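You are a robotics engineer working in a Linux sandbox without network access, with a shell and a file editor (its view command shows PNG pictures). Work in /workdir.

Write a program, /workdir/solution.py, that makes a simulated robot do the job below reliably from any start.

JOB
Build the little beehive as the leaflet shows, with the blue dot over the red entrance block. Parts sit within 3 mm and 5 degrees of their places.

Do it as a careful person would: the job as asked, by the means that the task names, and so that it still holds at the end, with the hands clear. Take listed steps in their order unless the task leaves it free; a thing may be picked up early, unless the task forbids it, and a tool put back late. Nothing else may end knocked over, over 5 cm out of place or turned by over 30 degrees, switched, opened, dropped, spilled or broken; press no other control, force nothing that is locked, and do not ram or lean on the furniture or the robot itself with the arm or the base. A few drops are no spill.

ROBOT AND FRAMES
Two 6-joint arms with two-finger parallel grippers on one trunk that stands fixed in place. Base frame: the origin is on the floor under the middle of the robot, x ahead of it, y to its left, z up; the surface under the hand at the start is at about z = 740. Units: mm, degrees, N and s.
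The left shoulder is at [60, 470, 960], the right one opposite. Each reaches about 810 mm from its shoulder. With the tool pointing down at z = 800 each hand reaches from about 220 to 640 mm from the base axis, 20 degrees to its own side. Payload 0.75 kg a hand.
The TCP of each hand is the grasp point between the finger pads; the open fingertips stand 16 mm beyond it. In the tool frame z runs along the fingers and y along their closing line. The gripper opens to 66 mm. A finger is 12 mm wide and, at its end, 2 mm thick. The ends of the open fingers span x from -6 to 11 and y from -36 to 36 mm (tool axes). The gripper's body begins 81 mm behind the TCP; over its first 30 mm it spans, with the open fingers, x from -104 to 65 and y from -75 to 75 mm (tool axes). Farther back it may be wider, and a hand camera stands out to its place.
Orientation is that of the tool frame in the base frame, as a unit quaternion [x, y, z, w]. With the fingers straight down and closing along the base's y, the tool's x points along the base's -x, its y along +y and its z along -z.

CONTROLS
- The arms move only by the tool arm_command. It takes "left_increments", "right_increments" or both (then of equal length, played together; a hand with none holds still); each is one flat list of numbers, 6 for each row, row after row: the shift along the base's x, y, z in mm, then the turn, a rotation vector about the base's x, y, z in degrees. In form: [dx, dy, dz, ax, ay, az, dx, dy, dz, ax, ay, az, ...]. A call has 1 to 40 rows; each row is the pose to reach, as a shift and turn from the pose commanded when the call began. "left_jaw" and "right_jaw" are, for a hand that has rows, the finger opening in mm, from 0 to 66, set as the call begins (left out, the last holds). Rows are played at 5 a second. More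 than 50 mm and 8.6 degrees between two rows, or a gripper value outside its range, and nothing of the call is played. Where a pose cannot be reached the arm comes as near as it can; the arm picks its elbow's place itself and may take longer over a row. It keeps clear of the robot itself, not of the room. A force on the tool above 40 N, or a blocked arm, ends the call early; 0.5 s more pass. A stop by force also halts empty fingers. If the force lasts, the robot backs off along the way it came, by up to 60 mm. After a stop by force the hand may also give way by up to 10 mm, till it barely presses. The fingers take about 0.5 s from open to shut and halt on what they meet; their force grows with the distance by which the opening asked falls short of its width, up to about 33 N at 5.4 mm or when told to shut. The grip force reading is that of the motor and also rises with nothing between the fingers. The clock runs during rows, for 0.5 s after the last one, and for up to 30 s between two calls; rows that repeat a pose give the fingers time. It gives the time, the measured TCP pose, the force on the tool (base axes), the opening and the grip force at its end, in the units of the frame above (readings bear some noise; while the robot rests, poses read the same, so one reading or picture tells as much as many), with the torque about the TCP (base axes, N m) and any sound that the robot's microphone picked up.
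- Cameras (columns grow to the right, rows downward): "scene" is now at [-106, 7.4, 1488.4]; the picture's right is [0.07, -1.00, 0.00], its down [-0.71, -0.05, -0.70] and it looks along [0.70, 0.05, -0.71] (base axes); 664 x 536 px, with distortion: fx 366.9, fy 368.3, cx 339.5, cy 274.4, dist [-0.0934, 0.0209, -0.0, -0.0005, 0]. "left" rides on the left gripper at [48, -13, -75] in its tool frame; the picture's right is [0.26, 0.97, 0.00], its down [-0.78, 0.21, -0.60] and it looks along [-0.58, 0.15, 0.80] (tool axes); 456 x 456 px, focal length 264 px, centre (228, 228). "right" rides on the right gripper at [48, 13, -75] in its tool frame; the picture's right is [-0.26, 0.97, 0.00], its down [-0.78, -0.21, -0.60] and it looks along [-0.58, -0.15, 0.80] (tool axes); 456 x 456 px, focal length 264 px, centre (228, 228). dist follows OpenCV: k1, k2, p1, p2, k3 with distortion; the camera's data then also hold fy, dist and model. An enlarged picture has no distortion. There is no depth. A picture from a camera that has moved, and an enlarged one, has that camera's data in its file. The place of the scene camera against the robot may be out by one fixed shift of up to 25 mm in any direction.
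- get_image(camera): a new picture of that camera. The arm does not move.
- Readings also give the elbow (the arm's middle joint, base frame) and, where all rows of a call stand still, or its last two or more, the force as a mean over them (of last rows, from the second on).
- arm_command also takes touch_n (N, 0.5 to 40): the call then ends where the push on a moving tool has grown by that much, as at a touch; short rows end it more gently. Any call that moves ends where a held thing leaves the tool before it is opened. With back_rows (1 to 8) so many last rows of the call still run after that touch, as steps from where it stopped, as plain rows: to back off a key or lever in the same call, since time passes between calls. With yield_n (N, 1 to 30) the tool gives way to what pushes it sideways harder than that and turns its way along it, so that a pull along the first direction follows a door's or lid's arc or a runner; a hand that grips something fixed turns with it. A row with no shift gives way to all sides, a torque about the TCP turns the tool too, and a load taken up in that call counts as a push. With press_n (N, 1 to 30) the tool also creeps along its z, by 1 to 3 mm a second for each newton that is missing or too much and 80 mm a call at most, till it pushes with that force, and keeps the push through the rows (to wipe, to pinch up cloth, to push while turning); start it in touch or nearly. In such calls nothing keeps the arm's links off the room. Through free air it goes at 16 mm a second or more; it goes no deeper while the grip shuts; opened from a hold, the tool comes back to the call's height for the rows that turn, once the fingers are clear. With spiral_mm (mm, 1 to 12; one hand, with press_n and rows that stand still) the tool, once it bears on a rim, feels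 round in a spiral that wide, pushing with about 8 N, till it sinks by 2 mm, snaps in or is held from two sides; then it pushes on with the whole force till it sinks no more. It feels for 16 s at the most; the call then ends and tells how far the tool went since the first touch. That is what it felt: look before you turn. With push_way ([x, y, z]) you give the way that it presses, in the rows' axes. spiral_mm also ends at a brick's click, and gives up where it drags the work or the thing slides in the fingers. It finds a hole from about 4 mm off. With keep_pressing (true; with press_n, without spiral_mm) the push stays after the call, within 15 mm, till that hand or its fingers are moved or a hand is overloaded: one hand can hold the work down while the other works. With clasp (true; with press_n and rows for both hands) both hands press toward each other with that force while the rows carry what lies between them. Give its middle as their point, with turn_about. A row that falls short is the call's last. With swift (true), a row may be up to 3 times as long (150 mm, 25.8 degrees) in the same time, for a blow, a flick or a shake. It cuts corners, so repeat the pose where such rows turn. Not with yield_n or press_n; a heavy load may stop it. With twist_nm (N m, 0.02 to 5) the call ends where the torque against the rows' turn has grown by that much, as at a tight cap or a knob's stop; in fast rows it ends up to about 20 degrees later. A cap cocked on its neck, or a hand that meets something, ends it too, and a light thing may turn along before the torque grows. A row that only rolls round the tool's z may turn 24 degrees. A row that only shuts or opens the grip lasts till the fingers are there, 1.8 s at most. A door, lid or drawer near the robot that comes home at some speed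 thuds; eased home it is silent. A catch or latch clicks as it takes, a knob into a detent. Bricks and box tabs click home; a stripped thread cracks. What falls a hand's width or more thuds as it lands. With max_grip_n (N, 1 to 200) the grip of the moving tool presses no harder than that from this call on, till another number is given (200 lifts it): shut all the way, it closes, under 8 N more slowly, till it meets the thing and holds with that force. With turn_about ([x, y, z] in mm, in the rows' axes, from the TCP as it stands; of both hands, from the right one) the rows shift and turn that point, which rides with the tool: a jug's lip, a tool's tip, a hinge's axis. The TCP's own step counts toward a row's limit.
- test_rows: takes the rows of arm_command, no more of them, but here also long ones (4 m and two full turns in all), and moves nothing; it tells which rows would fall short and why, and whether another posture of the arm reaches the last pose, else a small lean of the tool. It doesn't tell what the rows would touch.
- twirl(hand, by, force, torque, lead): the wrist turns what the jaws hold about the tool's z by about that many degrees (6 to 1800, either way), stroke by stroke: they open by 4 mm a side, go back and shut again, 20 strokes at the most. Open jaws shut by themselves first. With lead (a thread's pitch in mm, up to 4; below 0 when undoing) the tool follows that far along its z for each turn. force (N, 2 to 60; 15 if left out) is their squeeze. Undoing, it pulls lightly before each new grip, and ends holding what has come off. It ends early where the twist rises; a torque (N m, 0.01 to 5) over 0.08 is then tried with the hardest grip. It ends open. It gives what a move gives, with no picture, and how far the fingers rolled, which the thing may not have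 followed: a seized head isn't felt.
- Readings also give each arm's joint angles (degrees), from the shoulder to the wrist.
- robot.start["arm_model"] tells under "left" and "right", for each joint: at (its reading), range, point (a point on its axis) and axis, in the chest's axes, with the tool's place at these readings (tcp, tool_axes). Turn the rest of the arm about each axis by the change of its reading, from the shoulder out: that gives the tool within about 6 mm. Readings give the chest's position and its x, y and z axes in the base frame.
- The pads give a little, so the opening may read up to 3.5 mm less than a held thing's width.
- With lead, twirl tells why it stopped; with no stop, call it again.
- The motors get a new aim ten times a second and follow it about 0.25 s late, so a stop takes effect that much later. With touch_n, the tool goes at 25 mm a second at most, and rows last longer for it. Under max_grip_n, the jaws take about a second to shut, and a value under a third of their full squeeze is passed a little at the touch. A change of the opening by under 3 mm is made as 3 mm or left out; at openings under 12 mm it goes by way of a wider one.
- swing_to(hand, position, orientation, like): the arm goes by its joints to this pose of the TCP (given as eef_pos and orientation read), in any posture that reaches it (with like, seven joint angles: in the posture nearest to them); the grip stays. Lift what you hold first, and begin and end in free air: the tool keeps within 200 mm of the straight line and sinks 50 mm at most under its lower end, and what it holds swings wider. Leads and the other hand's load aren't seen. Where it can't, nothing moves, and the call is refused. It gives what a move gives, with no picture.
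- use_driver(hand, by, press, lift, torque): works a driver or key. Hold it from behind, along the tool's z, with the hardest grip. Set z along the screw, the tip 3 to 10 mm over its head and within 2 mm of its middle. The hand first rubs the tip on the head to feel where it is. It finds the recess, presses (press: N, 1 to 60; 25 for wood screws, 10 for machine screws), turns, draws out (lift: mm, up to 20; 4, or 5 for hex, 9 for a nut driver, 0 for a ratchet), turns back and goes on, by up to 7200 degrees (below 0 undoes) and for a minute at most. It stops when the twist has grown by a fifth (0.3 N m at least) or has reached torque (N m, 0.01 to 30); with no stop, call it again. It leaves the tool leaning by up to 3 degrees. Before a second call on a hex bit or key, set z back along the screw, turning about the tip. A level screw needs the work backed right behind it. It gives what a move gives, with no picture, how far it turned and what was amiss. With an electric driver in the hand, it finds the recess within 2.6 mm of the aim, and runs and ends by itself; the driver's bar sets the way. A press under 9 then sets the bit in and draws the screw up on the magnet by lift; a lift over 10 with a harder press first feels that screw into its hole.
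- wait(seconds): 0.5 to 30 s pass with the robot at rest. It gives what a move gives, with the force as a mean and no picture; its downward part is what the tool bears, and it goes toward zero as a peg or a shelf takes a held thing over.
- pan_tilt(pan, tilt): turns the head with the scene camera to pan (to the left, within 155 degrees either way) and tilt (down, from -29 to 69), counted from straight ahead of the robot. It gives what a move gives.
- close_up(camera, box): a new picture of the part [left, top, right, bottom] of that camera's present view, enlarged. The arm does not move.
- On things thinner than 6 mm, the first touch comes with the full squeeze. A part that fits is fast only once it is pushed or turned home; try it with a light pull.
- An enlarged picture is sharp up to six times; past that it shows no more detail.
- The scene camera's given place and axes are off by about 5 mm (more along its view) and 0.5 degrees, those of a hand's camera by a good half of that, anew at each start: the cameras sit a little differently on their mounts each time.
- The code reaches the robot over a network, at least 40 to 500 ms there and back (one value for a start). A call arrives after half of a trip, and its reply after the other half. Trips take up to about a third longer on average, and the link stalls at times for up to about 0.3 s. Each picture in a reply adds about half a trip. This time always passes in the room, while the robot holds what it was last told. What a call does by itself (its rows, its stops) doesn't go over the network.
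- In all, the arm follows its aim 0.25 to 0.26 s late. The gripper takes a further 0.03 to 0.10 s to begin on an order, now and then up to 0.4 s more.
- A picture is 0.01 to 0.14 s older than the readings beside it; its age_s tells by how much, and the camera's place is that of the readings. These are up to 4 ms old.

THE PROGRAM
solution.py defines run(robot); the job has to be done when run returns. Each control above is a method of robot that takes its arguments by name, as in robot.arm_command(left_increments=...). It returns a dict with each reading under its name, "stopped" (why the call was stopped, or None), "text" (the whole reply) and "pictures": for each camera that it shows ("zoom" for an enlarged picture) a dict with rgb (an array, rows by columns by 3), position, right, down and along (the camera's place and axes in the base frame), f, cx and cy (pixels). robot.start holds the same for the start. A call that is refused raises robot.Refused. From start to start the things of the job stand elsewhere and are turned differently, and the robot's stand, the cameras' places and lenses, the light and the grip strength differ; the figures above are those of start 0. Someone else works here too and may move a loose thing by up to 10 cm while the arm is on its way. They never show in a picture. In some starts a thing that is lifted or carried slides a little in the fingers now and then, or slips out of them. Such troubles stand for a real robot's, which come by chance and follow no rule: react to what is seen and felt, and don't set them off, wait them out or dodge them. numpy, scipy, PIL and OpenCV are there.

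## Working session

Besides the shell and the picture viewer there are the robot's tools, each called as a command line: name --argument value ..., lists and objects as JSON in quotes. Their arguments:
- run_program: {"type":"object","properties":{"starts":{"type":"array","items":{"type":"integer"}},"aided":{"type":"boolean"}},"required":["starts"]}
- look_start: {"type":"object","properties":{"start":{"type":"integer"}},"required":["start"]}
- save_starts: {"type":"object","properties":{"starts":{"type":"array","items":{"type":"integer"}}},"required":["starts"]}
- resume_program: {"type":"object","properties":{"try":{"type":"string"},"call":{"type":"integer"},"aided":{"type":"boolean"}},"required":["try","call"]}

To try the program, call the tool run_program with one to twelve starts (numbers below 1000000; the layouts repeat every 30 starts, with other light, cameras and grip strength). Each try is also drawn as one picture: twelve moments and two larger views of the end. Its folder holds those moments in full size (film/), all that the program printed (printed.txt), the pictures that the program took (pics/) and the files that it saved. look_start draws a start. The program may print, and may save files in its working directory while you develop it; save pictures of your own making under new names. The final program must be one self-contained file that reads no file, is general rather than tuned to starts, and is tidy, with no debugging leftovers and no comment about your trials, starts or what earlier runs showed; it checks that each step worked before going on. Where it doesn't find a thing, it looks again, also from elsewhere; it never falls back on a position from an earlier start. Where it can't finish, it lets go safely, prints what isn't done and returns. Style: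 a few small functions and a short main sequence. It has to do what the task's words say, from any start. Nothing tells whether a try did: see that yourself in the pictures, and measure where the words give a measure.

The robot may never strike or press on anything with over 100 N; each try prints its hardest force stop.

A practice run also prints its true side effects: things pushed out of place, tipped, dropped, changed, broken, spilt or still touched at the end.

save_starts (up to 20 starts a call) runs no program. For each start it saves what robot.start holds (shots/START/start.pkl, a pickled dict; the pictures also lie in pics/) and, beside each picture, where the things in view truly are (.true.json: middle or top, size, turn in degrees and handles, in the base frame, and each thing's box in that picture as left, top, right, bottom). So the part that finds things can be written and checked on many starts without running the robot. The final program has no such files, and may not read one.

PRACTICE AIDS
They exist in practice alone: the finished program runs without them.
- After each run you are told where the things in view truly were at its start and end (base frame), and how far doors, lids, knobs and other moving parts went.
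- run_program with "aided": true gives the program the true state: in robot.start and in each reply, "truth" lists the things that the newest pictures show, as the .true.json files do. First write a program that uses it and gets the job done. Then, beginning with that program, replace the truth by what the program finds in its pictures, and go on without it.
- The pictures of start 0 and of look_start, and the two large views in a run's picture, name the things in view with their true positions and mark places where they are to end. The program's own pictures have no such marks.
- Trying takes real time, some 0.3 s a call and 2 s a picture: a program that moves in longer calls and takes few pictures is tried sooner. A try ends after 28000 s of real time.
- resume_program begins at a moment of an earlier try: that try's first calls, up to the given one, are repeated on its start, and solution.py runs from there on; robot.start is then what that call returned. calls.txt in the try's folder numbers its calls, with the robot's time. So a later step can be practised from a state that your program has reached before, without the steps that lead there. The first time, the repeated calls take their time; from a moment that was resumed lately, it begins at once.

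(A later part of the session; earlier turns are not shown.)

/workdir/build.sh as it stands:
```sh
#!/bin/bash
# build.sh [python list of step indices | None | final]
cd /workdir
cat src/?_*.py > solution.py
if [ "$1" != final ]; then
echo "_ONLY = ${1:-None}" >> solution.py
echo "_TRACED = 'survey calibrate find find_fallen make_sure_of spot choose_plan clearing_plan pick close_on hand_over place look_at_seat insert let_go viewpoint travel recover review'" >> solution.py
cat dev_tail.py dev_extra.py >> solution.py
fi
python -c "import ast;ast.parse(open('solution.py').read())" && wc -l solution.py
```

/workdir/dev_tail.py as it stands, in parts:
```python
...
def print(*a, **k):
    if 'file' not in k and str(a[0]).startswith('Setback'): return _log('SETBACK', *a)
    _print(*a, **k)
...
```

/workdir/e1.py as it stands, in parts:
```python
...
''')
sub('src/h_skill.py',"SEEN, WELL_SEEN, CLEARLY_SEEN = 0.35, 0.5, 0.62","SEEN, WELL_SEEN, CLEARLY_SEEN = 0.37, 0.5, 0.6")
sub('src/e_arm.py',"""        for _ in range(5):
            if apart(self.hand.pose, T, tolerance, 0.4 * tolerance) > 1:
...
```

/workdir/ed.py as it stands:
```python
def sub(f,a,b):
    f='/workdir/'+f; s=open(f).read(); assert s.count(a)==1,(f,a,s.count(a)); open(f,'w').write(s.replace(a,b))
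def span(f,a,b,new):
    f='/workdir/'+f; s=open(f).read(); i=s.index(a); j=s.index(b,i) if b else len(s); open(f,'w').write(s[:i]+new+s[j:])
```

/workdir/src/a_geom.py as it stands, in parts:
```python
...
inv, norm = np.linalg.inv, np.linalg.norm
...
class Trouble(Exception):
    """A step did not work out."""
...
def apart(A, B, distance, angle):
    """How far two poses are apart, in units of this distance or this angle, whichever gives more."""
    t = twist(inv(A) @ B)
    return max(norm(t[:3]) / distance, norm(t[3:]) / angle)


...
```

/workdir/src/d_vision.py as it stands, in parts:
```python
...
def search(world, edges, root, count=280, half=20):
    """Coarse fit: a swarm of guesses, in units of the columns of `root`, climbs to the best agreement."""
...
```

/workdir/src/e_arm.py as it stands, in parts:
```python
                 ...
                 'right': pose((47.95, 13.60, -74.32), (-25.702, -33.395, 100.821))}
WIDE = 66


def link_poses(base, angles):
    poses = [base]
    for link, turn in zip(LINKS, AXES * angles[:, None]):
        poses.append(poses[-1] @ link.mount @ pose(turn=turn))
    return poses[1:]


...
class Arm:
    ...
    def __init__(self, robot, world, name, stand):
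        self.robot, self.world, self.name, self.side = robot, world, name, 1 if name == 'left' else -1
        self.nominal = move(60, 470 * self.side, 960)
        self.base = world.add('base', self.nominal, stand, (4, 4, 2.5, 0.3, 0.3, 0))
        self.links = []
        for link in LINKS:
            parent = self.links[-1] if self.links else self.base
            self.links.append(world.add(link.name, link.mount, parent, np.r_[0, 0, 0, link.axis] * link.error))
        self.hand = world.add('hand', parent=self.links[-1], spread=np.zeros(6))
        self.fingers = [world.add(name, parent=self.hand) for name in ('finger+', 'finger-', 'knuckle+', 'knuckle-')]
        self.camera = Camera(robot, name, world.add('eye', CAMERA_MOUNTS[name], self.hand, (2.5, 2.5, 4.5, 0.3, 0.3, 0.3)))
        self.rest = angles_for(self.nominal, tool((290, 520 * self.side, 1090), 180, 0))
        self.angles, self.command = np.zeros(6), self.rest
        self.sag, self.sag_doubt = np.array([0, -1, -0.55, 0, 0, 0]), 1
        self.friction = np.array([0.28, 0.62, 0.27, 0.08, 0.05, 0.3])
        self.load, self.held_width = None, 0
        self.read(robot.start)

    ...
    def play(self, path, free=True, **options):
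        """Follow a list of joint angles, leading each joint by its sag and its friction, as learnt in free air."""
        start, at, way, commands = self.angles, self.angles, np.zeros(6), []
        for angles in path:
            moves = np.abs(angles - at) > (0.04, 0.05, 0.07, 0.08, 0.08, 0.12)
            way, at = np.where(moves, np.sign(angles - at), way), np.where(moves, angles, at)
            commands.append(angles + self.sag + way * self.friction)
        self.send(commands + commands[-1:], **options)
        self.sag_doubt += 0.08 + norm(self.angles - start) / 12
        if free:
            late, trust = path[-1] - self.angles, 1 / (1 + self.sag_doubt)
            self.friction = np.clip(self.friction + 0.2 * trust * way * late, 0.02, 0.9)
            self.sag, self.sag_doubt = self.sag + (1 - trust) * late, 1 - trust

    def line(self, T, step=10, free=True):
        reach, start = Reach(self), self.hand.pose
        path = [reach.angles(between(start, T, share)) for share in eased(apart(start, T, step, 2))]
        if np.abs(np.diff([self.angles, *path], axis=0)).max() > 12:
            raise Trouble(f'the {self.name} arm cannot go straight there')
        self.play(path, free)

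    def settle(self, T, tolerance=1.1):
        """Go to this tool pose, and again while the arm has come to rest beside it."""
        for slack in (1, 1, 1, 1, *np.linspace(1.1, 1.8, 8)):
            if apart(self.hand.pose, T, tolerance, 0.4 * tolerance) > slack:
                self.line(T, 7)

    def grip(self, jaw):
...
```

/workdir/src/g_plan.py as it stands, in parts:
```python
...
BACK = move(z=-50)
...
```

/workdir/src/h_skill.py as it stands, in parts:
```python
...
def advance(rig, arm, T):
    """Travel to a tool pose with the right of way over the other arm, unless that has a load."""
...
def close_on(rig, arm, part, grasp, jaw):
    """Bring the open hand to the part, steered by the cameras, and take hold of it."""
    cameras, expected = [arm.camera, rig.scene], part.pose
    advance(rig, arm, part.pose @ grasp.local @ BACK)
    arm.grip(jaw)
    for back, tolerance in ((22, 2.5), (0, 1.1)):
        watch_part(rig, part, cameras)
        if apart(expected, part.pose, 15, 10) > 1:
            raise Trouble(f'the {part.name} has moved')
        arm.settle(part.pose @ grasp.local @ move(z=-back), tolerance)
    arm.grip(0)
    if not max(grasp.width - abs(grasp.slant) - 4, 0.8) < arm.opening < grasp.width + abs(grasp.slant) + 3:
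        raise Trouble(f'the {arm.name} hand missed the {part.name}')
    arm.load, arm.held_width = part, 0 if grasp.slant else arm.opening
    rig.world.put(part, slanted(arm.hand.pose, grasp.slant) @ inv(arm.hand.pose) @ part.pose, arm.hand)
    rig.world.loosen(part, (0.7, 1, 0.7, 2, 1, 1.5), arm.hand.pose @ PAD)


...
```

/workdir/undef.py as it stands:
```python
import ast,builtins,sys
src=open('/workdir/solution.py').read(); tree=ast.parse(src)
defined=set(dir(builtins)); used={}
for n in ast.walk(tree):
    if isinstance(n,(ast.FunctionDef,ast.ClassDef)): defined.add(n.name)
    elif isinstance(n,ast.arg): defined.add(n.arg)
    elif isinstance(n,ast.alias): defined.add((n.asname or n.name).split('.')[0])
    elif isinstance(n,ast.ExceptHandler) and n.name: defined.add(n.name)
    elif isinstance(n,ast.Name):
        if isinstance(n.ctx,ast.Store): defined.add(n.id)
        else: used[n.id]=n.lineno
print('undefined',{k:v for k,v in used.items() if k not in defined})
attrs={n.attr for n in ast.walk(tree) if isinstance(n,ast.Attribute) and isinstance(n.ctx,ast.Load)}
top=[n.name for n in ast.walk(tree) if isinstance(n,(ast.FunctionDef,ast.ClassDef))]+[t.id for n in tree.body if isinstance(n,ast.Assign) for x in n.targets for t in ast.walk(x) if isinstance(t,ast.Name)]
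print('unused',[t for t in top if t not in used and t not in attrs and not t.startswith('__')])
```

```bash
cd /workdir && python - <<'E'
from ed import *
sub('src/e_arm.py','''WIDE = 66
''','''USUAL_SAG = np.array([0, -1, -0.55, 0, 0, 0])
WIDE = 66
''')
sub('src/e_arm.py','self.sag, self.sag_doubt = np.array([0, -1, -0.55, 0, 0, 0]), 1','self.sag, self.sag_doubt = USUAL_SAG, 1')
sub('src/e_arm.py','''        if free:
            late, trust = path[-1] - self.angles, 1 / (1 + self.sag_doubt)
            self.friction = np.clip(self.friction + 0.2 * trust * way * late, 0.02, 0.9)
            self.sag, self.sag_doubt = self.sag + (1 - trust) * late, 1 - trust
''','''        if free:
            self.learn(path[-1] - self.angles, way)

    def learn(self, late, way):
        """Adjust sag and friction, within what is likely, by how far the joints have stayed behind on their way."""
        trust = 1 / (1 + self.sag_doubt)
        extra = self.sag + (1 - trust) * late - USUAL_SAG
        usual, led = (link_poses(self.nominal, self.angles + more)[-1] for more in (0, extra))
        self.sag = USUAL_SAG + extra / max(1, apart(usual, led, 20, 3), np.abs(extra).max() / 8)
        self.friction, self.sag_doubt = np.clip(self.friction + 0.2 * trust * way * late, 0.02, 0.9), 1 - trust
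''')
sub('src/e_arm.py','''            if apart(self.hand.pose, T, tolerance, 0.4 * tolerance) > slack:
                self.line(T, 7)
''','''            if slack > 1 and apart(self.hand.pose, T, 11, 4) > 1:
                self.sag = USUAL_SAG
                raise Trouble(f'the {self.name} hand is held up')
            if apart(self.hand.pose, T, tolerance, 0.4 * tolerance) > slack:
                self.line(T, 7)
''')
E
python - <<'E'
import glob,re,numpy as np
# how much do parts move between plan and grasp?
R=[]
for d in sorted(glob.glob('/workdir/runs/01[67]*')+glob.glob('/workdir/runs/02[0-3]*')):
    cur=None
    for l in open(d+'/log.txt'):
        m=re.search(r'> close_on (\w+) (\w+) G\(.*?\[(.*?)\]',l)
        if m: cur=[m[2],np.array(m[3].split(),float),np.zeros(6),0,hand]; continue
        if '> pick' in l: hand=False
        if '> hand_over' in l: hand=True
        m=cur and re.search(r'(\d+)\s+\d+\s+= track '+cur[0]+r' .* d \[(.*?)\]',l)
        if m:
            cur[2]+=np.array(m[2].split(),float); cur[3]+=1
            t=cur[2]; R.append((round(np.linalg.norm(t[:3]+np.cross(np.radians(t[3:]),cur[1])),1),round(np.linalg.norm(t[3:]),1),cur[0],cur[4],d[14:],m[1]))
            if cur[3]==2: cur=None
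for h in (False,True):
    r=[x for x in R if x[3]==h]; print(h,len(r),np.percentile([x[:2] for x in r],[50,90,97],axis=0).tolist()); print([(float(x[0]),float(x[1]),x[2],x[4][:3]) for x in sorted(r)[::-1] if x[0]<15][:26])
E
```

```text
False 1242 [[0.1, 0.1], [0.3, 0.2], [0.6, 0.6]]
[(13.0, 8.5, 'frame', '023'), (13.0, 8.4, 'frame', '023'), (12.6, 8.2, 'frame', '022'), (12.6, 8.2, 'frame', '022'), (10.5, 8.2, 'frame', '023'), (10.5, 8.1, 'frame', '023'), (9.9, 6.4, 'screen', '016'), (8.0, 4.9, 'screen', '016'), (7.4, 5.4, 'frame', '023'), (7.3, 5.3, 'frame', '023'), (4.9, 2.1, 'screen', '016'), (4.9, 0.2, 'frame', '022'), (4.9, 0.2, 'frame', '022'), (4.1, 1.1, 'screen', '016'), (3.8, 2.4, 'frame', '022'), (2.5, 1.1, 'screen', '016'), (1.2, 0.7, 'frame', '022'), (1.0, 0.1, 'frame', '021'), (0.8, 0.3, 'frame', '023'), (0.8, 0.2, 'frame', '023'), (0.8, 0.1, 'block', '017'), (0.8, 0.1, 'block', '017'), (0.7, 3.7, 'block', '017'), (0.7, 3.7, 'block', '017'), (0.7, 3.0, 'block', '020'), (0.7, 0.5, 'frame', '016')]
True 398 [[0.2, 0.1], [0.5, 0.2], [0.9, 0.5]]
[(10.6, 0.5, 'screen', '022'), (10.5, 0.5, 'screen', '022'), (1.9, 0.5, 'screen', '017'), (1.7, 0.5, 'screen', '017'), (1.6, 0.1, 'screen', '016'), (1.1, 1.3, 'frame', '017'), (1.1, 0.7, 'frame', '017'), (1.1, 0.2, 'screen', '017'), (1.0, 0.9, 'frame', '016'), (1.0, 0.2, 'screen', '017'), (1.0, 0.1, 'screen', '016'), (0.9, 1.0, 'frame', '017'), (0.9, 0.5, 'frame', '017'), (0.9, 0.2, 'screen', '021'), (0.9, 0.1, 'screen', '021'), (0.9, 0.1, 'screen', '017'), (0.9, 0.1, 'frame', '021'), (0.8, 0.9, 'frame', '016'), (0.8, 0.4, 'screen', '016'), (0.8, 0.3, 'frame', '017'), (0.8, 0.2, 'frame', '017'), (0.8, 0.1, 'frame', '023'), (0.7, 0.2, 'frame', '017'), (0.7, 0.1, 'screen', '021'), (0.7, 0.1, 'screen', '021'), (0.7, 0.1,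 'screen', '017')]
```

```bash
cd /workdir && python - <<'E'
from ed import *
sub('src/h_skill.py','''    cameras, expected = [arm.camera, rig.scene], part.pose
    advance(rig, arm, part.pose @ grasp.local @ BACK)
''','''    cameras, planned = [arm.camera, rig.scene], part.pose @ grasp.local
    advance(rig, arm, planned @ BACK)
''')
sub('src/h_skill.py','if apart(expected, part.pose, 15, 10) > 1:','if apart(planned, part.pose @ grasp.local, 8, 6) > 1:')
E
: > dev_extra.py; ./build.sh final; python undef.py; head -30 ksim.py | cut -c1-200
```

```text
1837 solution.py
undefined {}
unused ['run']
# kinematic dry run: ksim.py "layouts" seed [shove]
exec(open('dv.py').read())
class NoRobot:
    Refused=KeyError
    def __init__(s,st): s.start=st
    def wait(s,**k): return None
def fake_rig(s):
    st=pickle.load(open(f'shots/{s}/start.pkl','rb')); rig=Rig.__new__(Rig); rig.setbacks=0; rig.troubles=(Trouble,); w=rig.world=World(); rb=NoRobot(st)
    Arm.read=_read; rig.arms=[Arm(rb,w,n,None) for n in ('left','right')]; Arm.read=lambda s,r:None
    w.add('trunk',parent=rig.arms[0].base)
    rig.scene=Camera(rb,'scene',w.add('eye',campose(st['pictures']['scene'])))
    TR=truth(s); names=[n for n,T in TR]
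    if 'block' not in names: TR.append(('block',move(205,180,740)@rz(80)))
    if 'leaflet' not in names: TR.append(('leaflet',move(790,dict(TR)['floor'][1,3]-40,740)@rz(-90)))
    B=[w.add(n,T,None,np.zeros(6)) for n,T in TR]; rig.things={b.name:b for b in B if b.name!='frame'}
    rig.frames=sorted([b for b in B if b.name=='frame'],key=lambda b:-b.pose[1,3])
    w.table=pickle.load(open('tables.pkl','rb'))[s]; rig.ground=safe_ground(w.table,B)
    for f in rig.frames+[rig.things['screen']]: w.put(f,f.pose,rig.things['rack'])
    for a in rig.arms:
        a.base.local=a.base.local@move(*RNG.normal(0,(3,3,1.5))); a.assume(a.rest)
        for k,b in zip(LINKS,a.links): b.local=b.local@pose(turn=np.multiply(k.axis,RNG.normal(0,k.error)))
    return rig
_read=Arm.read; OUT=[]; STAT={}
def _play(s,path,free=True,**k):
    P=np.array(path); over=np.maximum(LIMITS[:,0]-P,P-LIMITS[:,1]).max(0)
    if over.max()>1: OUT.append(f'LIMIT{over.argmax()}:{over.max():.0f}')
    if s.load: r=Reach(s); STAT['z']=max(STAT['z'],*[r.pose(q)[2,3] for q in path[::3]]); STAT['rows']+=len(path)
    s.assume(path[-1])
def _grip(s,jaw):
    s.opening=jaw or s.expect-1
```

```bash
cd /workdir && cp solution.py old/final_b.py && mkdir -p old/src24 && cp src/* old/src24/; grep -nE "truth|open\(|pickle|_log|start[0-9]" solution.py | head; awk 'length>130' solution.py | wc -l
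```

```text
0
```

run_program --starts '[162,163,164,165,166,167,168,169,170,171,172,173]'

```text
start 162: the program ran to its end; ended at 543 s after 194 calls; force stops 0; side effects: none; picture: runs/024_start162/film.png
truly, at the start (base frame, mm): hive floor middle [386.0, 87.0, 766.0], turned -85.0 degrees; entrance block middle [563.0, 147.0, 748.0], turned -72.0 degrees; hive box middle [493.0, 389.0, 795.0], turned -80.0 degrees; queen screen middle [479.0, -269.0, 813.0], turned -87.0 degrees; bee feeder middle [436.0, -428.0, 797.0], turned 103.0 degrees; comb frame middle [467.0, -65.0, 803.0], turned -87.0 degrees; comb frame middle [469.0, -105.0, 803.0], turned -87.0 degrees; comb frame middle [472.0, -145.0, 803.0], turned -87.0 degrees; comb frame middle [474.0, -185.0, 803.0], turned -87.0 degrees; comb frame middle [477.0, -225.0, 803.0], turned -87.0 degrees; cover board middle [312.0, -172.0, 754.0], turned -90.0 degrees; hive roof middle [298.0, 385.0, 778.0], turned -94.0 degrees; comb rack middle [473.0, -165.0, 755.0], turned -87.0 degrees; beehive leaflet middle [741.0, 45.0, 873.0], turned -87.0 degrees
truly, at the end (base frame, mm): hive floor middle [386.0, 87.0, 766.0], turned -85.0 degrees; entrance block middle [340.0, 82.0, 772.0], turned -85.0 degrees; hive box middle [396.0, 88.0, 835.0], turned -85.0 degrees; queen screen middle [401.0, 39.0, 825.0], turned -85.0 degrees; bee feeder middle [454.0, -350.0, 758.0], turned -84.0 degrees; comb frame middle [467.0, -65.0, 803.0], turned -87.0 degrees; comb frame middle [469.0, -105.0, 803.0], turned -87.0 degrees; comb frame middle [472.0, -145.0, 803.0], turned -87.0 degrees; comb frame middle [474.0, -185.0, 803.0], turned -87.0 degrees; comb frame middle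 [477.0, -225.0, 803.0], turned -87.0 degrees; cover board middle [312.0, -172.0, 754.0], turned -90.0 degrees; hive roof middle [298.0, 385.0, 778.0], turned -94.0 degrees
Setback: the right arm: stopped in row 5 (right hand): the held thing left the tool; the commanded pose is now the measured one.
Setback: no hand can bring the feeder to its place.
Setback: no hand can bring the feeder to its place.
Setback: no hand can bring the feeder to its place.
Setback: no hand can bring the feeder to its place.
Setback: no hand can bring the feeder to its place.
Setback: no hand can bring the feeder to its place.
Setback: no hand can bring the feeder to its place.
Setback: no hand can bring the feeder to its place.
Not in place: feeder, frame, frame, frame, frame, frame, board, roof.

start 163: the program ran to its end; ended at 1294 s after 552 calls; force stops 0; side effects: none; picture: runs/024_start163/film.png
truly, at the start (base frame, mm): hive floor middle [462.0, 234.0, 766.0], turned -100.0 degrees; entrance block middle [299.0, 305.0, 748.0], turned 93.0 degrees; hive box middle [552.0, 524.0, 795.0], turned -96.0 degrees; queen screen middle [441.0, -133.0, 813.0], turned -99.0 degrees; bee feeder middle [535.0, -239.0, 797.0], turned -124.0 degrees; comb frame middle [473.0, 68.0, 803.0], turned -99.0 degrees; comb frame middle [466.0, 29.0, 803.0], turned -99.0 degrees; comb frame middle [460.0, -11.0, 803.0], turned -99.0 degrees; comb frame middle [454.0, -50.0, 803.0], turned -99.0 degrees; comb frame middle [448.0, -90.0, 803.0], turned -99.0 degrees; cover board middle [272.0, -19.0, 754.0], turned -104.0 degrees; hive roof middle [376.0, 581.0, 778.0], turned 84.0 degrees; comb rack middle [457.0, -30.0, 755.0], turned -99.0 degrees; beehive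 leaflet middle [728.0, 155.0, 873.0], turned -83.0 degrees
truly, at the end (base frame, mm): hive floor middle [458.0, 234.0, 766.0], turned -100.0 degrees; entrance block middle [412.0, 242.0, 772.0], turned -100.0 degrees; hive box middle [469.0, 231.0, 835.0], turned -100.0 degrees; comb frame middle [483.0, 310.0, 837.0], turned -100.0 degrees; hive roof middle [469.0, 232.0, 913.0], turned 80.0 degrees
The hive is built.

start 164: the program ran to its end; ended at 1289 s after 608 calls; force stops 0; side effects: none; picture: runs/024_start164/film.png
truly, at the start (base frame, mm): hive floor middle [371.0, 113.0, 766.0], turned -95.0 degrees; entrance block middle [535.0, 205.0, 748.0], turned -27.0 degrees; hive box middle [513.0, 372.0, 795.0], turned -96.0 degrees; queen screen middle [465.0, -301.0, 813.0], turned -88.0 degrees; bee feeder middle [318.0, -346.0, 797.0], turned 12.0 degrees; comb frame middle [456.0, -98.0, 803.0], turned -88.0 degrees; comb frame middle [458.0, -138.0, 803.0], turned -88.0 degrees; comb frame middle [460.0, -178.0, 803.0], turned -88.0 degrees; comb frame middle [461.0, -217.0, 803.0], turned -88.0 degrees; comb frame middle [463.0, -257.0, 803.0], turned -88.0 degrees; cover board middle [300.0, -150.0, 754.0], turned -98.0 degrees; hive roof middle [332.0, 421.0, 778.0], turned -92.0 degrees; comb rack middle [460.0, -197.0, 755.0], turned -88.0 degrees
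truly, at the end (base frame, mm): hive floor middle [372.0, 111.0, 766.0], turned -94.0 degrees; entrance block middle [326.0, 115.0, 772.0], turned -94.0 degrees; hive box middle [382.0, 110.0, 835.0], turned -94.0 degrees; comb frame middle [386.0, 161.0, 837.0], turned 86.0 degrees; cover board middle [382.0, 111.0, 899.0], turned -95.0 degrees; hive roof middle [381.0, 110.0, 913.0], turned 85.0 degrees
The hive is built.

start 165: the program ran to its end; ended at 1326 s after 596 calls; force stops 0; side effects: none; picture: runs/024_start165/film.png
truly, at the start (base frame, mm): hive floor middle [379.0, 179.0, 766.0], turned 170.0 degrees; entrance block middle [210.0, 180.0, 748.0], turned 102.0 degrees; hive box middle [477.0, 443.0, 795.0], turned -87.0 degrees; queen screen middle [541.0, -223.0, 813.0], turned -84.0 degrees; bee feeder middle [265.0, -182.0, 797.0], turned -178.0 degrees; comb frame middle [519.0, -20.0, 803.0], turned -84.0 degrees; comb frame middle [523.0, -60.0, 803.0], turned -84.0 degrees; comb frame middle [527.0, -100.0, 803.0], turned -84.0 degrees; comb frame middle [532.0, -139.0, 803.0], turned -84.0 degrees; comb frame middle [536.0, -179.0, 803.0], turned -84.0 degrees; cover board middle [377.0, -93.0, 754.0], turned -89.0 degrees; hive roof middle [290.0, 471.0, 778.0], turned 84.0 degrees; comb rack middle [529.0, -119.0, 755.0], turned -84.0 degrees; beehive leaflet middle [712.0, 241.0, 873.0], turned -90.0 degrees
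truly, at the end (base frame, mm): hive floor middle [378.0, 179.0, 766.0], turned 170.0 degrees; hive box middle [377.0, 169.0, 835.0], turned 170.0 degrees; comb frame middle [456.0, 155.0, 837.0], turned -10.0 degrees; cover board middle [377.0, 168.0, 899.0], turned -10.0 degrees; hive roof middle [378.0, 169.0, 913.0], turned 170.0 degrees
Setback: the block is not where it was.
The hive is built.

start 166: the program ran to its end; ended at 962 s after 440 calls; force stops 0; side effects: none; picture: runs/024_start166/film.png
truly, at the start (base frame, mm): hive floor middle [413.0, 16.0, 766.0], turned -178.0 degrees; entrance block middle [338.0, 161.0, 748.0], turned -31.0 degrees; hive box middle [493.0, 388.0, 795.0], turned -82.0 degrees; queen screen middle [525.0, -328.0, 813.0], turned -71.0 degrees; bee feeder middle [509.0, -470.0, 797.0], turned -21.0 degrees; comb frame middle [457.0, -136.0, 803.0], turned -71.0 degrees; comb frame middle [470.0, -173.0, 803.0], turned -71.0 degrees; comb frame middle [484.0, -211.0, 803.0], turned -71.0 degrees; comb frame middle [497.0, -249.0, 803.0], turned -71.0 degrees; comb frame middle [510.0, -287.0, 803.0], turned -71.0 degrees; cover board middle [298.0, -233.0, 754.0], turned -87.0 degrees; hive roof middle [312.0, 333.0, 778.0], turned -87.0 degrees; comb rack middle [490.0, -230.0, 755.0], turned -71.0 degrees; beehive leaflet middle [747.0, 86.0, 873.0], turned -91.0 degrees
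truly, at the end (base frame, mm): hive floor middle [414.0, 16.0, 766.0], turned -177.0 degrees; entrance block middle [412.0, 63.0, 772.0], turned -177.0 degrees; hive box middle [415.0, 6.0, 835.0], turned -177.0 degrees; comb frame middle [495.0, 9.0, 837.0], turned 3.0 degrees; comb frame middle [383.0, 5.0, 837.0], turned 3.0 degrees; cover board middle [416.0, 7.0, 899.0], turned -177.0 degrees; hive roof middle [416.0, 6.0, 913.0], turned -177.0 degrees
The hive is built.

start 167: the program ran to its end; ended at 1288 s after 575 calls; force stops 0; side effects: none; picture: runs/024_start167/film.png
truly, at the start (base frame, mm): hive floor middle [419.0, 70.0, 766.0], turned -107.0 degrees; entrance block middle [273.0, 171.0, 748.0], turned -87.0 degrees; hive box middle [572.0, 401.0, 795.0], turned -156.0 degrees; queen screen middle [555.0, -343.0, 813.0], turned -73.0 degrees; bee feeder middle [288.0, -442.0, 797.0], turned 172.0 degrees; comb frame middle [497.0, -147.0, 803.0], turned -73.0 degrees; comb frame middle [509.0, -186.0, 803.0], turned -73.0 degrees; comb frame middle [520.0, -224.0, 803.0], turned -73.0 degrees; comb frame middle [531.0, -262.0, 803.0], turned -73.0 degrees; comb frame middle [543.0, -301.0, 803.0], turned -73.0 degrees; cover board middle [342.0, -194.0, 754.0], turned -93.0 degrees; hive roof middle [318.0, 369.0, 778.0], turned -91.0 degrees; comb rack middle [526.0, -243.0, 755.0], turned -73.0 degrees; beehive leaflet middle [747.0, -19.0, 873.0], turned -94.0 degrees
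truly, at the end (base frame, mm): hive floor middle [419.0, 70.0, 766.0], turned -107.0 degrees; entrance block middle [375.0, 83.0, 772.0], turned 73.0 degrees; hive box middle [430.0, 66.0, 835.0], turned -107.0 degrees; comb frame middle [421.0, 34.0, 837.0], turned 73.0 degrees; cover board middle [431.0, 66.0, 899.0], turned -107.0 degrees; hive roof middle [429.0, 65.0, 913.0], turned 73.0 degrees
The hive is built.

start 168: the program ran to its end; ended at 1373 s after 596 calls; force stops 0; side effects: none; picture: runs/024_start168/film.png
truly, at the start (base frame, mm): hive floor middle [379.0, 95.0, 766.0], turned -95.0 degrees; entrance block middle [543.0, -1.0, 748.0], turned -111.0 degrees; hive box middle [516.0, 383.0, 795.0], turned -98.0 degrees; queen screen middle [446.0, -295.0, 813.0], turned -99.0 degrees; bee feeder middle [348.0, -419.0, 797.0], turned -125.0 degrees; comb frame middle [476.0, -94.0, 803.0], turned -99.0 degrees; comb frame middle [470.0, -133.0, 803.0], turned -99.0 degrees; comb frame middle [464.0, -173.0, 803.0], turned -99.0 degrees; comb frame middle [458.0, -212.0, 803.0], turned -99.0 degrees; comb frame middle [452.0, -252.0, 803.0], turned -99.0 degrees; cover board middle [289.0, -177.0, 754.0], turned -92.0 degrees; hive roof middle [309.0, 385.0, 778.0], turned -92.0 degrees; comb rack middle [461.0, -193.0, 755.0], turned -99.0 degrees; beehive leaflet middle [727.0, 150.0, 873.0], turned -93.0 degrees
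truly, at the end (base frame, mm): hive floor middle [380.0, 94.0, 766.0], turned -95.0 degrees; entrance block middle [334.0, 97.0, 772.0], turned 85.0 degrees; hive box middle [391.0, 92.0, 835.0], turned -95.0 degrees; comb frame middle [389.0, 61.0, 837.0], turned -95.0 degrees; comb frame middle [397.0, 171.0, 837.0], turned 85.0 degrees; cover board middle [391.0, 91.0, 899.0], turned 85.0 degrees; hive roof middle [391.0, 92.0, 913.0], turned 85.0 degrees
The hive is built.

start 169: the program ran to its end; ended at 1656 s after 644 calls; force stops 0; side effects: none; picture: runs/024_start169/film.png
truly, at the start (base frame, mm): hive floor middle [408.0, 107.0, 766.0], turned -93.0 degrees; entrance block middle [225.0, 133.0, 748.0], turned -107.0 degrees; hive box middle [478.0, 371.0, 795.0], turned -94.0 degrees; queen screen middle [473.0, -297.0, 813.0], turned -78.0 degrees; bee feeder middle [359.0, -424.0, 797.0], turned 104.0 degrees; comb frame middle [431.0, -97.0, 803.0], turned -78.0 degrees; comb frame middle [439.0, -136.0, 803.0], turned -78.0 degrees; comb frame middle [448.0, -176.0, 803.0], turned -78.0 degrees; comb frame middle [456.0, -215.0, 803.0], turned -78.0 degrees; comb frame middle [464.0, -254.0, 803.0], turned -78.0 degrees; cover board middle [270.0, -153.0, 754.0], turned -87.0 degrees; hive roof middle [289.0, 379.0, 778.0], turned -92.0 degrees; comb rack middle [452.0, -195.0, 755.0], turned -78.0 degrees; beehive leaflet middle [707.0, 158.0, 873.0], turned -88.0 degrees
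truly, at the end (base frame, mm): hive floor middle [408.0, 107.0, 766.0], turned -93.0 degrees; entrance block middle [361.0, 109.0, 772.0], turned -93.0 degrees; hive box middle [420.0, 105.0, 835.0], turned -93.0 degrees; comb frame middle [424.0, 185.0, 837.0], turned 87.0 degrees; cover board middle [420.0, 105.0, 899.0], turned -93.0 degrees; hive roof middle [419.0, 106.0, 913.0], turned 87.0 degrees
Setback: the box is not where it was.
The hive is built.

start 170: the program ran to its end; ended at 1211 s after 529 calls; force stops 0; side effects: none; picture: runs/024_start170/film.png
truly, at the start (base frame, mm): hive floor middle [423.0, 206.0, 766.0], turned -91.0 degrees; entrance block middle [273.0, 204.0, 748.0], turned 56.0 degrees; hive box middle [549.0, 537.0, 795.0], turned -92.0 degrees; queen screen middle [454.0, -159.0, 813.0], turned -115.0 degrees; bee feeder middle [427.0, -264.0, 797.0], turned 100.0 degrees; comb frame middle [540.0, 26.0, 803.0], turned -115.0 degrees; comb frame middle [523.0, -11.0, 803.0], turned -115.0 degrees; comb frame middle [506.0, -47.0, 803.0], turned -115.0 degrees; comb frame middle [489.0, -83.0, 803.0], turned -115.0 degrees; comb frame middle [472.0, -119.0, 803.0], turned -115.0 degrees; cover board middle [302.0, -38.0, 754.0], turned -97.0 degrees; hive roof middle [351.0, 506.0, 778.0], turned -84.0 degrees; comb rack middle [498.0, -65.0, 755.0], turned -115.0 degrees
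truly, at the end (base frame, mm): hive floor middle [423.0, 206.0, 766.0], turned -91.0 degrees; entrance block middle [377.0, 207.0, 772.0], turned -91.0 degrees; hive box middle [434.0, 205.0, 835.0], turned -91.0 degrees; queen screen middle [433.0, 155.0, 825.0], turned 89.0 degrees; comb frame middle [436.0, 284.0, 837.0], turned -91.0 degrees; comb frame middle [434.0, 172.0, 837.0], turned -91.0 degrees; cover board middle [434.0, 204.0, 899.0], turned -91.0 degrees; hive roof middle [435.0, 204.0, 913.0], turned -91.0 degrees
The hive is built.

start 171: the program ran to its end; ended at 1359 s after 539 calls; force stops 0; side effects: none; picture: runs/024_start171/film.png
truly, at the start (base frame, mm): hive floor middle [411.0, 130.0, 766.0], turned -96.0 degrees; entrance block middle [497.0, 276.0, 748.0], turned -178.0 degrees; hive box middle [560.0, 413.0, 795.0], turned -102.0 degrees; queen screen middle [464.0, -244.0, 813.0], turned -101.0 degrees; bee feeder middle [335.0, -318.0, 797.0], turned -14.0 degrees; comb frame middle [501.0, -44.0, 803.0], turned -101.0 degrees; comb frame middle [493.0, -83.0, 803.0], turned -101.0 degrees; comb frame middle [486.0, -122.0, 803.0], turned -101.0 degrees; comb frame middle [479.0, -162.0, 803.0], turned -101.0 degrees; comb frame middle [472.0, -201.0, 803.0], turned -101.0 degrees; cover board middle [304.0, -104.0, 754.0], turned 86.0 degrees; hive roof middle [367.0, 422.0, 778.0], turned -100.0 degrees; comb rack middle [483.0, -142.0, 755.0], turned -101.0 degrees
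truly, at the end (base frame, mm): hive floor middle [411.0, 130.0, 766.0], turned -97.0 degrees; entrance block middle [364.0, 134.0, 772.0], turned -96.0 degrees; hive box middle [422.0, 128.0, 835.0], turned -96.0 degrees; comb frame middle [428.0, 179.0, 837.0], turned 83.0 degrees; cover board middle [421.0, 127.0, 899.0], turned 83.0 degrees; hive roof middle [422.0, 128.0, 913.0], turned -97.0 degrees
The hive is built.

start 172: the program ran to its end; ended at 1548 s after 667 calls; force stops 0; side effects: none; picture: runs/024_start172/film.png
truly, at the start (base frame, mm): hive floor middle [491.0, 65.0, 766.0], turned -96.0 degrees; entrance block middle [343.0, 109.0, 748.0], turned 44.0 degrees; hive box middle [734.0, 382.0, 795.0], turned -169.0 degrees; queen screen middle [565.0, -322.0, 813.0], turned -93.0 degrees; bee feeder middle [389.0, -380.0, 797.0], turned -176.0 degrees; comb frame middle [576.0, -118.0, 803.0], turned -93.0 degrees; comb frame middle [574.0, -158.0, 803.0], turned -93.0 degrees; comb frame middle [572.0, -198.0, 803.0], turned -93.0 degrees; comb frame middle [570.0, -238.0, 803.0], turned -93.0 degrees; comb frame middle [567.0, -278.0, 803.0], turned -93.0 degrees; cover board middle [388.0, -188.0, 754.0], turned -111.0 degrees; hive roof middle [466.0, 355.0, 778.0], turned -86.0 degrees; comb rack middle [571.0, -218.0, 755.0], turned -93.0 degrees; beehive leaflet middle [782.0, -1.0, 873.0], turned -94.0 degrees
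truly, at the end (base frame, mm): hive floor middle [492.0, 65.0, 766.0], turned -96.0 degrees; entrance block middle [444.0, 70.0, 772.0], turned -95.0 degrees; hive box middle [502.0, 64.0, 835.0], turned -96.0 degrees; comb frame middle [500.0, 31.0, 837.0], turned 84.0 degrees; comb frame middle [509.0, 143.0, 837.0], turned 84.0 degrees; cover board middle [502.0, 64.0, 899.0], turned -96.0 degrees; hive roof middle [503.0, 64.0, 913.0], turned -95.0 degrees
Setback: the left arm: stopped in row 8 (left hand): the held thing left the tool; the commanded pose is now the measured one.
The hive is built.

start 173: the program ran to its end; ended at 1633 s after 686 calls; force stops 0; side effects: none; picture: runs/024_start173/film.png
truly, at the start (base frame, mm): hive floor middle [460.0, 98.0, 766.0], turned -4.0 degrees; entrance block middle [297.0, 153.0, 748.0], turned 81.0 degrees; hive box middle [500.0, 373.0, 795.0], turned -89.0 degrees; queen screen middle [511.0, -271.0, 813.0], turned -94.0 degrees; bee feeder middle [340.0, -324.0, 797.0], turned -75.0 degrees; comb frame middle [524.0, -68.0, 803.0], turned -94.0 degrees; comb frame middle [521.0, -108.0, 803.0], turned -94.0 degrees; comb frame middle [519.0, -148.0, 803.0], turned -94.0 degrees; comb frame middle [516.0, -187.0, 803.0], turned -94.0 degrees; comb frame middle [514.0, -227.0, 803.0], turned -94.0 degrees; cover board middle [333.0, -139.0, 754.0], turned -91.0 degrees; hive roof middle [313.0, 407.0, 778.0], turned -92.0 degrees; comb rack middle [518.0, -168.0, 755.0], turned -94.0 degrees; beehive leaflet middle [757.0, 85.0, 873.0], turned -95.0 degrees
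truly, at the end (base frame, mm): hive floor middle [459.0, 98.0, 766.0], turned -4.0 degrees; entrance block middle [457.0, 51.0, 772.0], turned -4.0 degrees; hive box middle [459.0, 109.0, 835.0], turned -4.0 degrees; cover board middle [460.0, 109.0, 899.0], turned 176.0 degrees; hive roof middle [460.0, 109.0, 913.0], turned 176.0 degrees
Setback: the board is not where it was.
The hive is built.
```

```bash
cd /workdir; cat pv.py; python pv.py 024_start162 160 178; tail -40 runs/024_start162/calls.txt | cut -c1-60 | tr '\n' ';'
```

```text
# pv.py run from to [cols] : pictures of an unlogged run by call number
import sys,glob,os,cv2,numpy as np
def pics(run):
    d=glob.glob('/workdir/runs/*'+run)[0]
    fs=sorted((f for f in glob.glob(d+'/pics/*.png') if '/000_' not in f),key=lambda f:int(os.path.basename(f).split('_')[0]))
    ns=[int(l.split()[0]) for l in open(d+'/calls.txt') if l.split()[-1] in('get_image','close_up')]
    return dict(zip(ns,fs))
def mont(L,h=330,W=1700):
    ims=[]
    for n,f in L:
        im=cv2.imread(f); im=cv2.resize(im,(im.shape[1]*h//len(im),h),interpolation=cv2.INTER_AREA); cv2.putText(im,str(n),(4,16),0,.55,(0,255,255),1,cv2.LINE_AA); ims.append(im)
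    rows=[[]]
    for i in ims:
        if sum(c.shape[1] for c in rows[-1])+i.shape[1]>W: rows.append([])
        rows[-1].append(i)
    rows=[np.hstack(r) for r in rows]; W=max(r.shape[1] for r in rows)
    cv2.imwrite('/workdir/pics/a.png',np.vstack([np.pad(r,((0,0),(0,W-r.shape[1]),(0,0))) for r in rows]))
if __name__=='__main__':
    mont([(n,f) for n,f in pics(sys.argv[1]).items() if int(sys.argv[2])<=n<=int(sys.argv[3])])
155 348.4 s wait;156 356.4 s arm_command;157 361.5 s arm_command;158 361.7 s close_up;159 362.0 s close_up;160 385.7 s arm_command;161 388.1 s arm_command;162 393.8 s arm_command;163 395.0 s arm_command;164 395.2 s close_up;165 395.4 s close_up;166 395.6 s close_up;167 426.9 s wait;168 428.0 s wait;169 436.7 s arm_command;170 439.4 s arm_command;171 444.1 s arm_command;172 444.2 s close_up;173 457.0 s wait;174 458.2 s wait;175 458.3 s close_up;176 471.7 s wait;177 472.8 s wait;178 473.0 s close_up;179 484.9 s wait;180 486.0 s wait;181 486.2 s close_up;182 497.8 s wait;183 499.0 s wait;184 499.1 s close_up;185 511.9 s wait;186 513.0 s wait;187 513.2 s close_up;188 526.9 s wait;189 528.0 s wait;190 528.2 s close_up;191 539.8 s wait;192 541.0 s wait;193 542.1 s wait;194 543.2 s wait;
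```

View /workdir/pics/a.png

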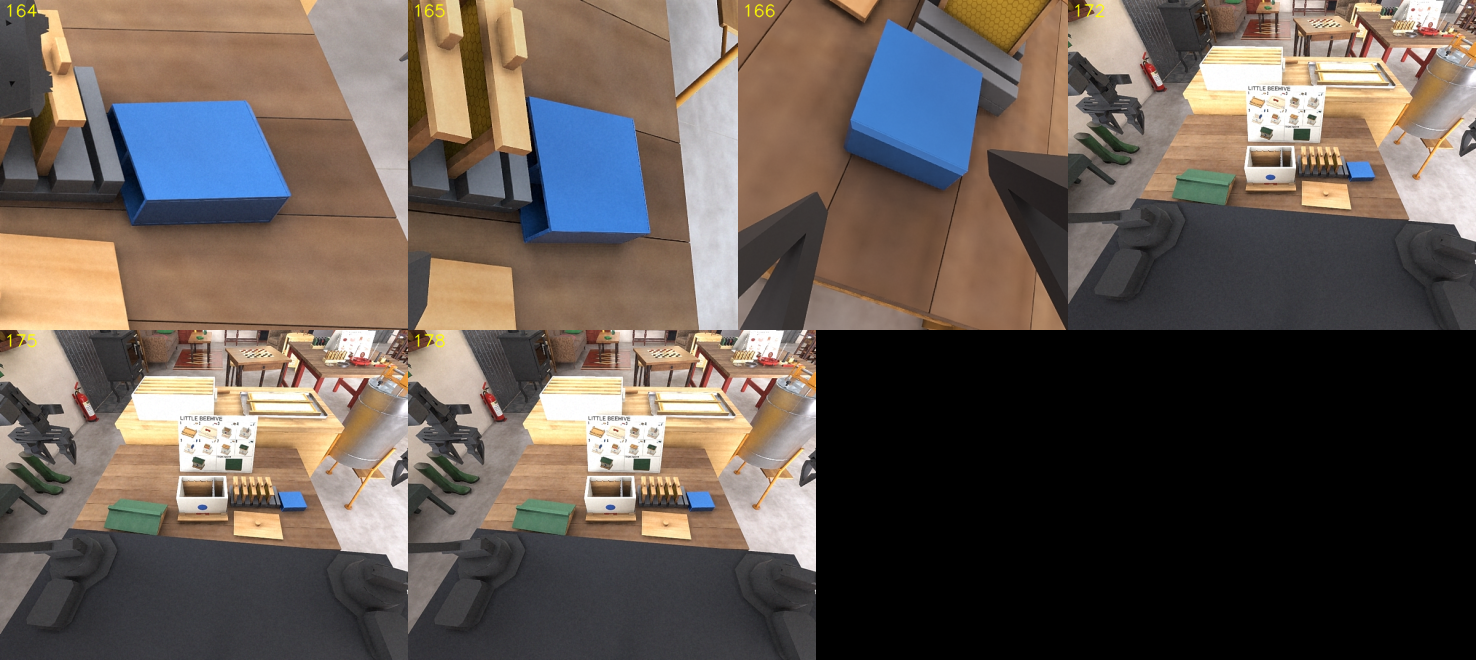

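```bash
cd /workdir && cat kcov.py | cut -c1-220; sed -n 30,60p ksim.py | cut -c1-200; ls drops
```

```text
# kcov.py names layouts [seed] : can the fallen part be brought to its seat?
src=open('ksim.py').read(); exec(src[:src.index("if __name__")])
def case_rig(c):
    rig=fake_rig(c['layout']); B=[*rig.things.values(),*rig.frames]; w=rig.world
    for b,(n,T,par) in zip(B,c['state']): w.put(b,T)
    for b,(n,T,par) in zip(B,c['state']):
        if par in rig.things: w.put(b,T,rig.things[par])
    part=B[c['k']]; w.put(part,c['end']); part.fell=True
    if room(solids_of([part]),solids_of(w.riders(rig.things['floor'])))<3: w.put(part,part.pose,rig.things['floor'])
    return rig,part
def lies(rig,part):
    on=[b.name[:3] for b in rig.world.solids if b is not part and room(solids_of([part]),solids_of([b]),2)<1]+['tab']*int(headroom(solids_of([part]))<1)
    R=part.pose[2,:3]; k=np.abs(R).argmax()
    return f"{'+-'[int(R[k]<0)] if k==2 else ''}{'xyz'[k]}{np.degrees(np.arccos(min(1,abs(R[k])))):.0f} {part.middle.astype(int)} {'+'.join(on)}"+' OFF'*int(not within(rig.world.table,part.middle[None])[0])
def cases(names,layouts,seed=1):
    for s in layouts:
        if os.path.exists(f'drops/{s}_{seed}.pkl'):
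            for i,c in enumerate(pickle.load(open(f'drops/{s}_{seed}.pkl','rb'))):
                if c['name'] in names: yield f'{s}:{i}',c
if __name__=='__main__':
    only=sys.argv[4].split() if len(sys.argv)>4 else None
    for tag,c in cases(sys.argv[1].split(),eval(sys.argv[2]),sys.argv[3]):
        if only and tag not in only: continue
        RNG=np.random.default_rng(1); OUT.clear(); STAT.update(z=0,rows=0); t=time.time(); rig,part=case_rig(c); how=lies(rig,part); steps=leaflet_steps(rig)
        for st in steps: st.tries=2
        n=sum(st.is_done() for st in steps); todo=[st for st in steps if st.fitted]
        if all(st.fitted is not part for st in steps): todo.append(next(st for st in steps if not st.fitted and part in st.parts))
        todo[-1].tries=5
        build(rig,todo)
        _print('ok  ' if all(x.is_done() for x in todo) else 'FAIL',tag,part.name,how,round(time.time()-t),' '.join(dict.fromkeys(OUT)).replace('**Setback: ','*')[:100],flush=True)
    s.opening=jaw or s.expect-1
    for finger,(_,T) in zip(s.fingers,fingers_at(np.eye(4),s.opening)): finger.local=T
Arm.play,Arm.grip=_play,_grip
_close=close_on
def close_on(rig,arm,part,grasp,jaw): arm.expect=grasp.width; _close(rig,arm,part,grasp,jaw)
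watch_part=look_at_seat=review=lambda *a:None
def gdesc(v):
    G=v.grasp.local; return f"{v.reach.arm.name[0]}{v.grasp.width:.0f}"+'M'*int(v.grasp.cost>=6.9)+f'S{v.grasp.slant}'*bool(v.grasp.slant)
_carry=carry
def carry(rig,o,p):
    OUT.append(f"{o.name[:2]}{p.cost:.0f}{gdesc(p.take)}"+''.join('>'+gdesc(v) for m,v in p.passes)+('' if p.leave.seat.on and p.leave.seat.on.name!='rack' else '_')); _carry(rig,o,p)
_print=print
def print(*a,**k): OUT.append('**'+a[0])
def shove(rig,name):
    b=rig.things[name]
    for _ in range(50):
        d=RNG.uniform(30,100)*unit(RNG.normal(0,1,2)); T=move(*d)@b.pose
        if room([(b.shape,T)],rig.around(b),5)>=5 and within(rig.world.table,apply(T,.6*b.shape.corners)).all(): b.local=T; OUT.append(f'<{name}{d.astype(int)}>'); return
def sim(s,seed,n):
    global RNG; RNG=np.random.default_rng([s,seed]); OUT.clear(); STAT.update(z=0,rows=0); t=time.time(); rig=fake_rig(s); steps=leaflet_steps(rig)
    for name in RNG.permutation(['floor','box','block','feeder','board','roof'])[:n]: shove(rig,name)
    build(rig,steps)
    _print(s,'ok' if all(x.is_done() for x in steps) else 'FAIL',round(time.time()-t),'z',round(STAT['z']),STAT['rows'],' '.join(OUT)[:420],flush=True); return rig
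if __name__=='__main__':
    for s in eval(sys.argv[1]): sim(s,int(sys.argv[2]),int(sys.argv[3]))
0_1.pkl
10_1.pkl
11_1.pkl
12_1.pkl
13_1.pkl
14_1.pkl
15_1.pkl
16_1.pkl
17_1.pkl
18_1.pkl
19_1.pkl
1_1.pkl
20_1.pkl
21_1.pkl
22_1.pkl
23_1.pkl
24_1.pkl
25_1.pkl
26_1.pkl
27_1.pkl
28_1.pkl
29_1.pkl
2_1.pkl
3_1.pkl
4_1.pkl
5_1.pkl
6_1.pkl
7_1.pkl
8_1.pkl
9_1.pkl
```

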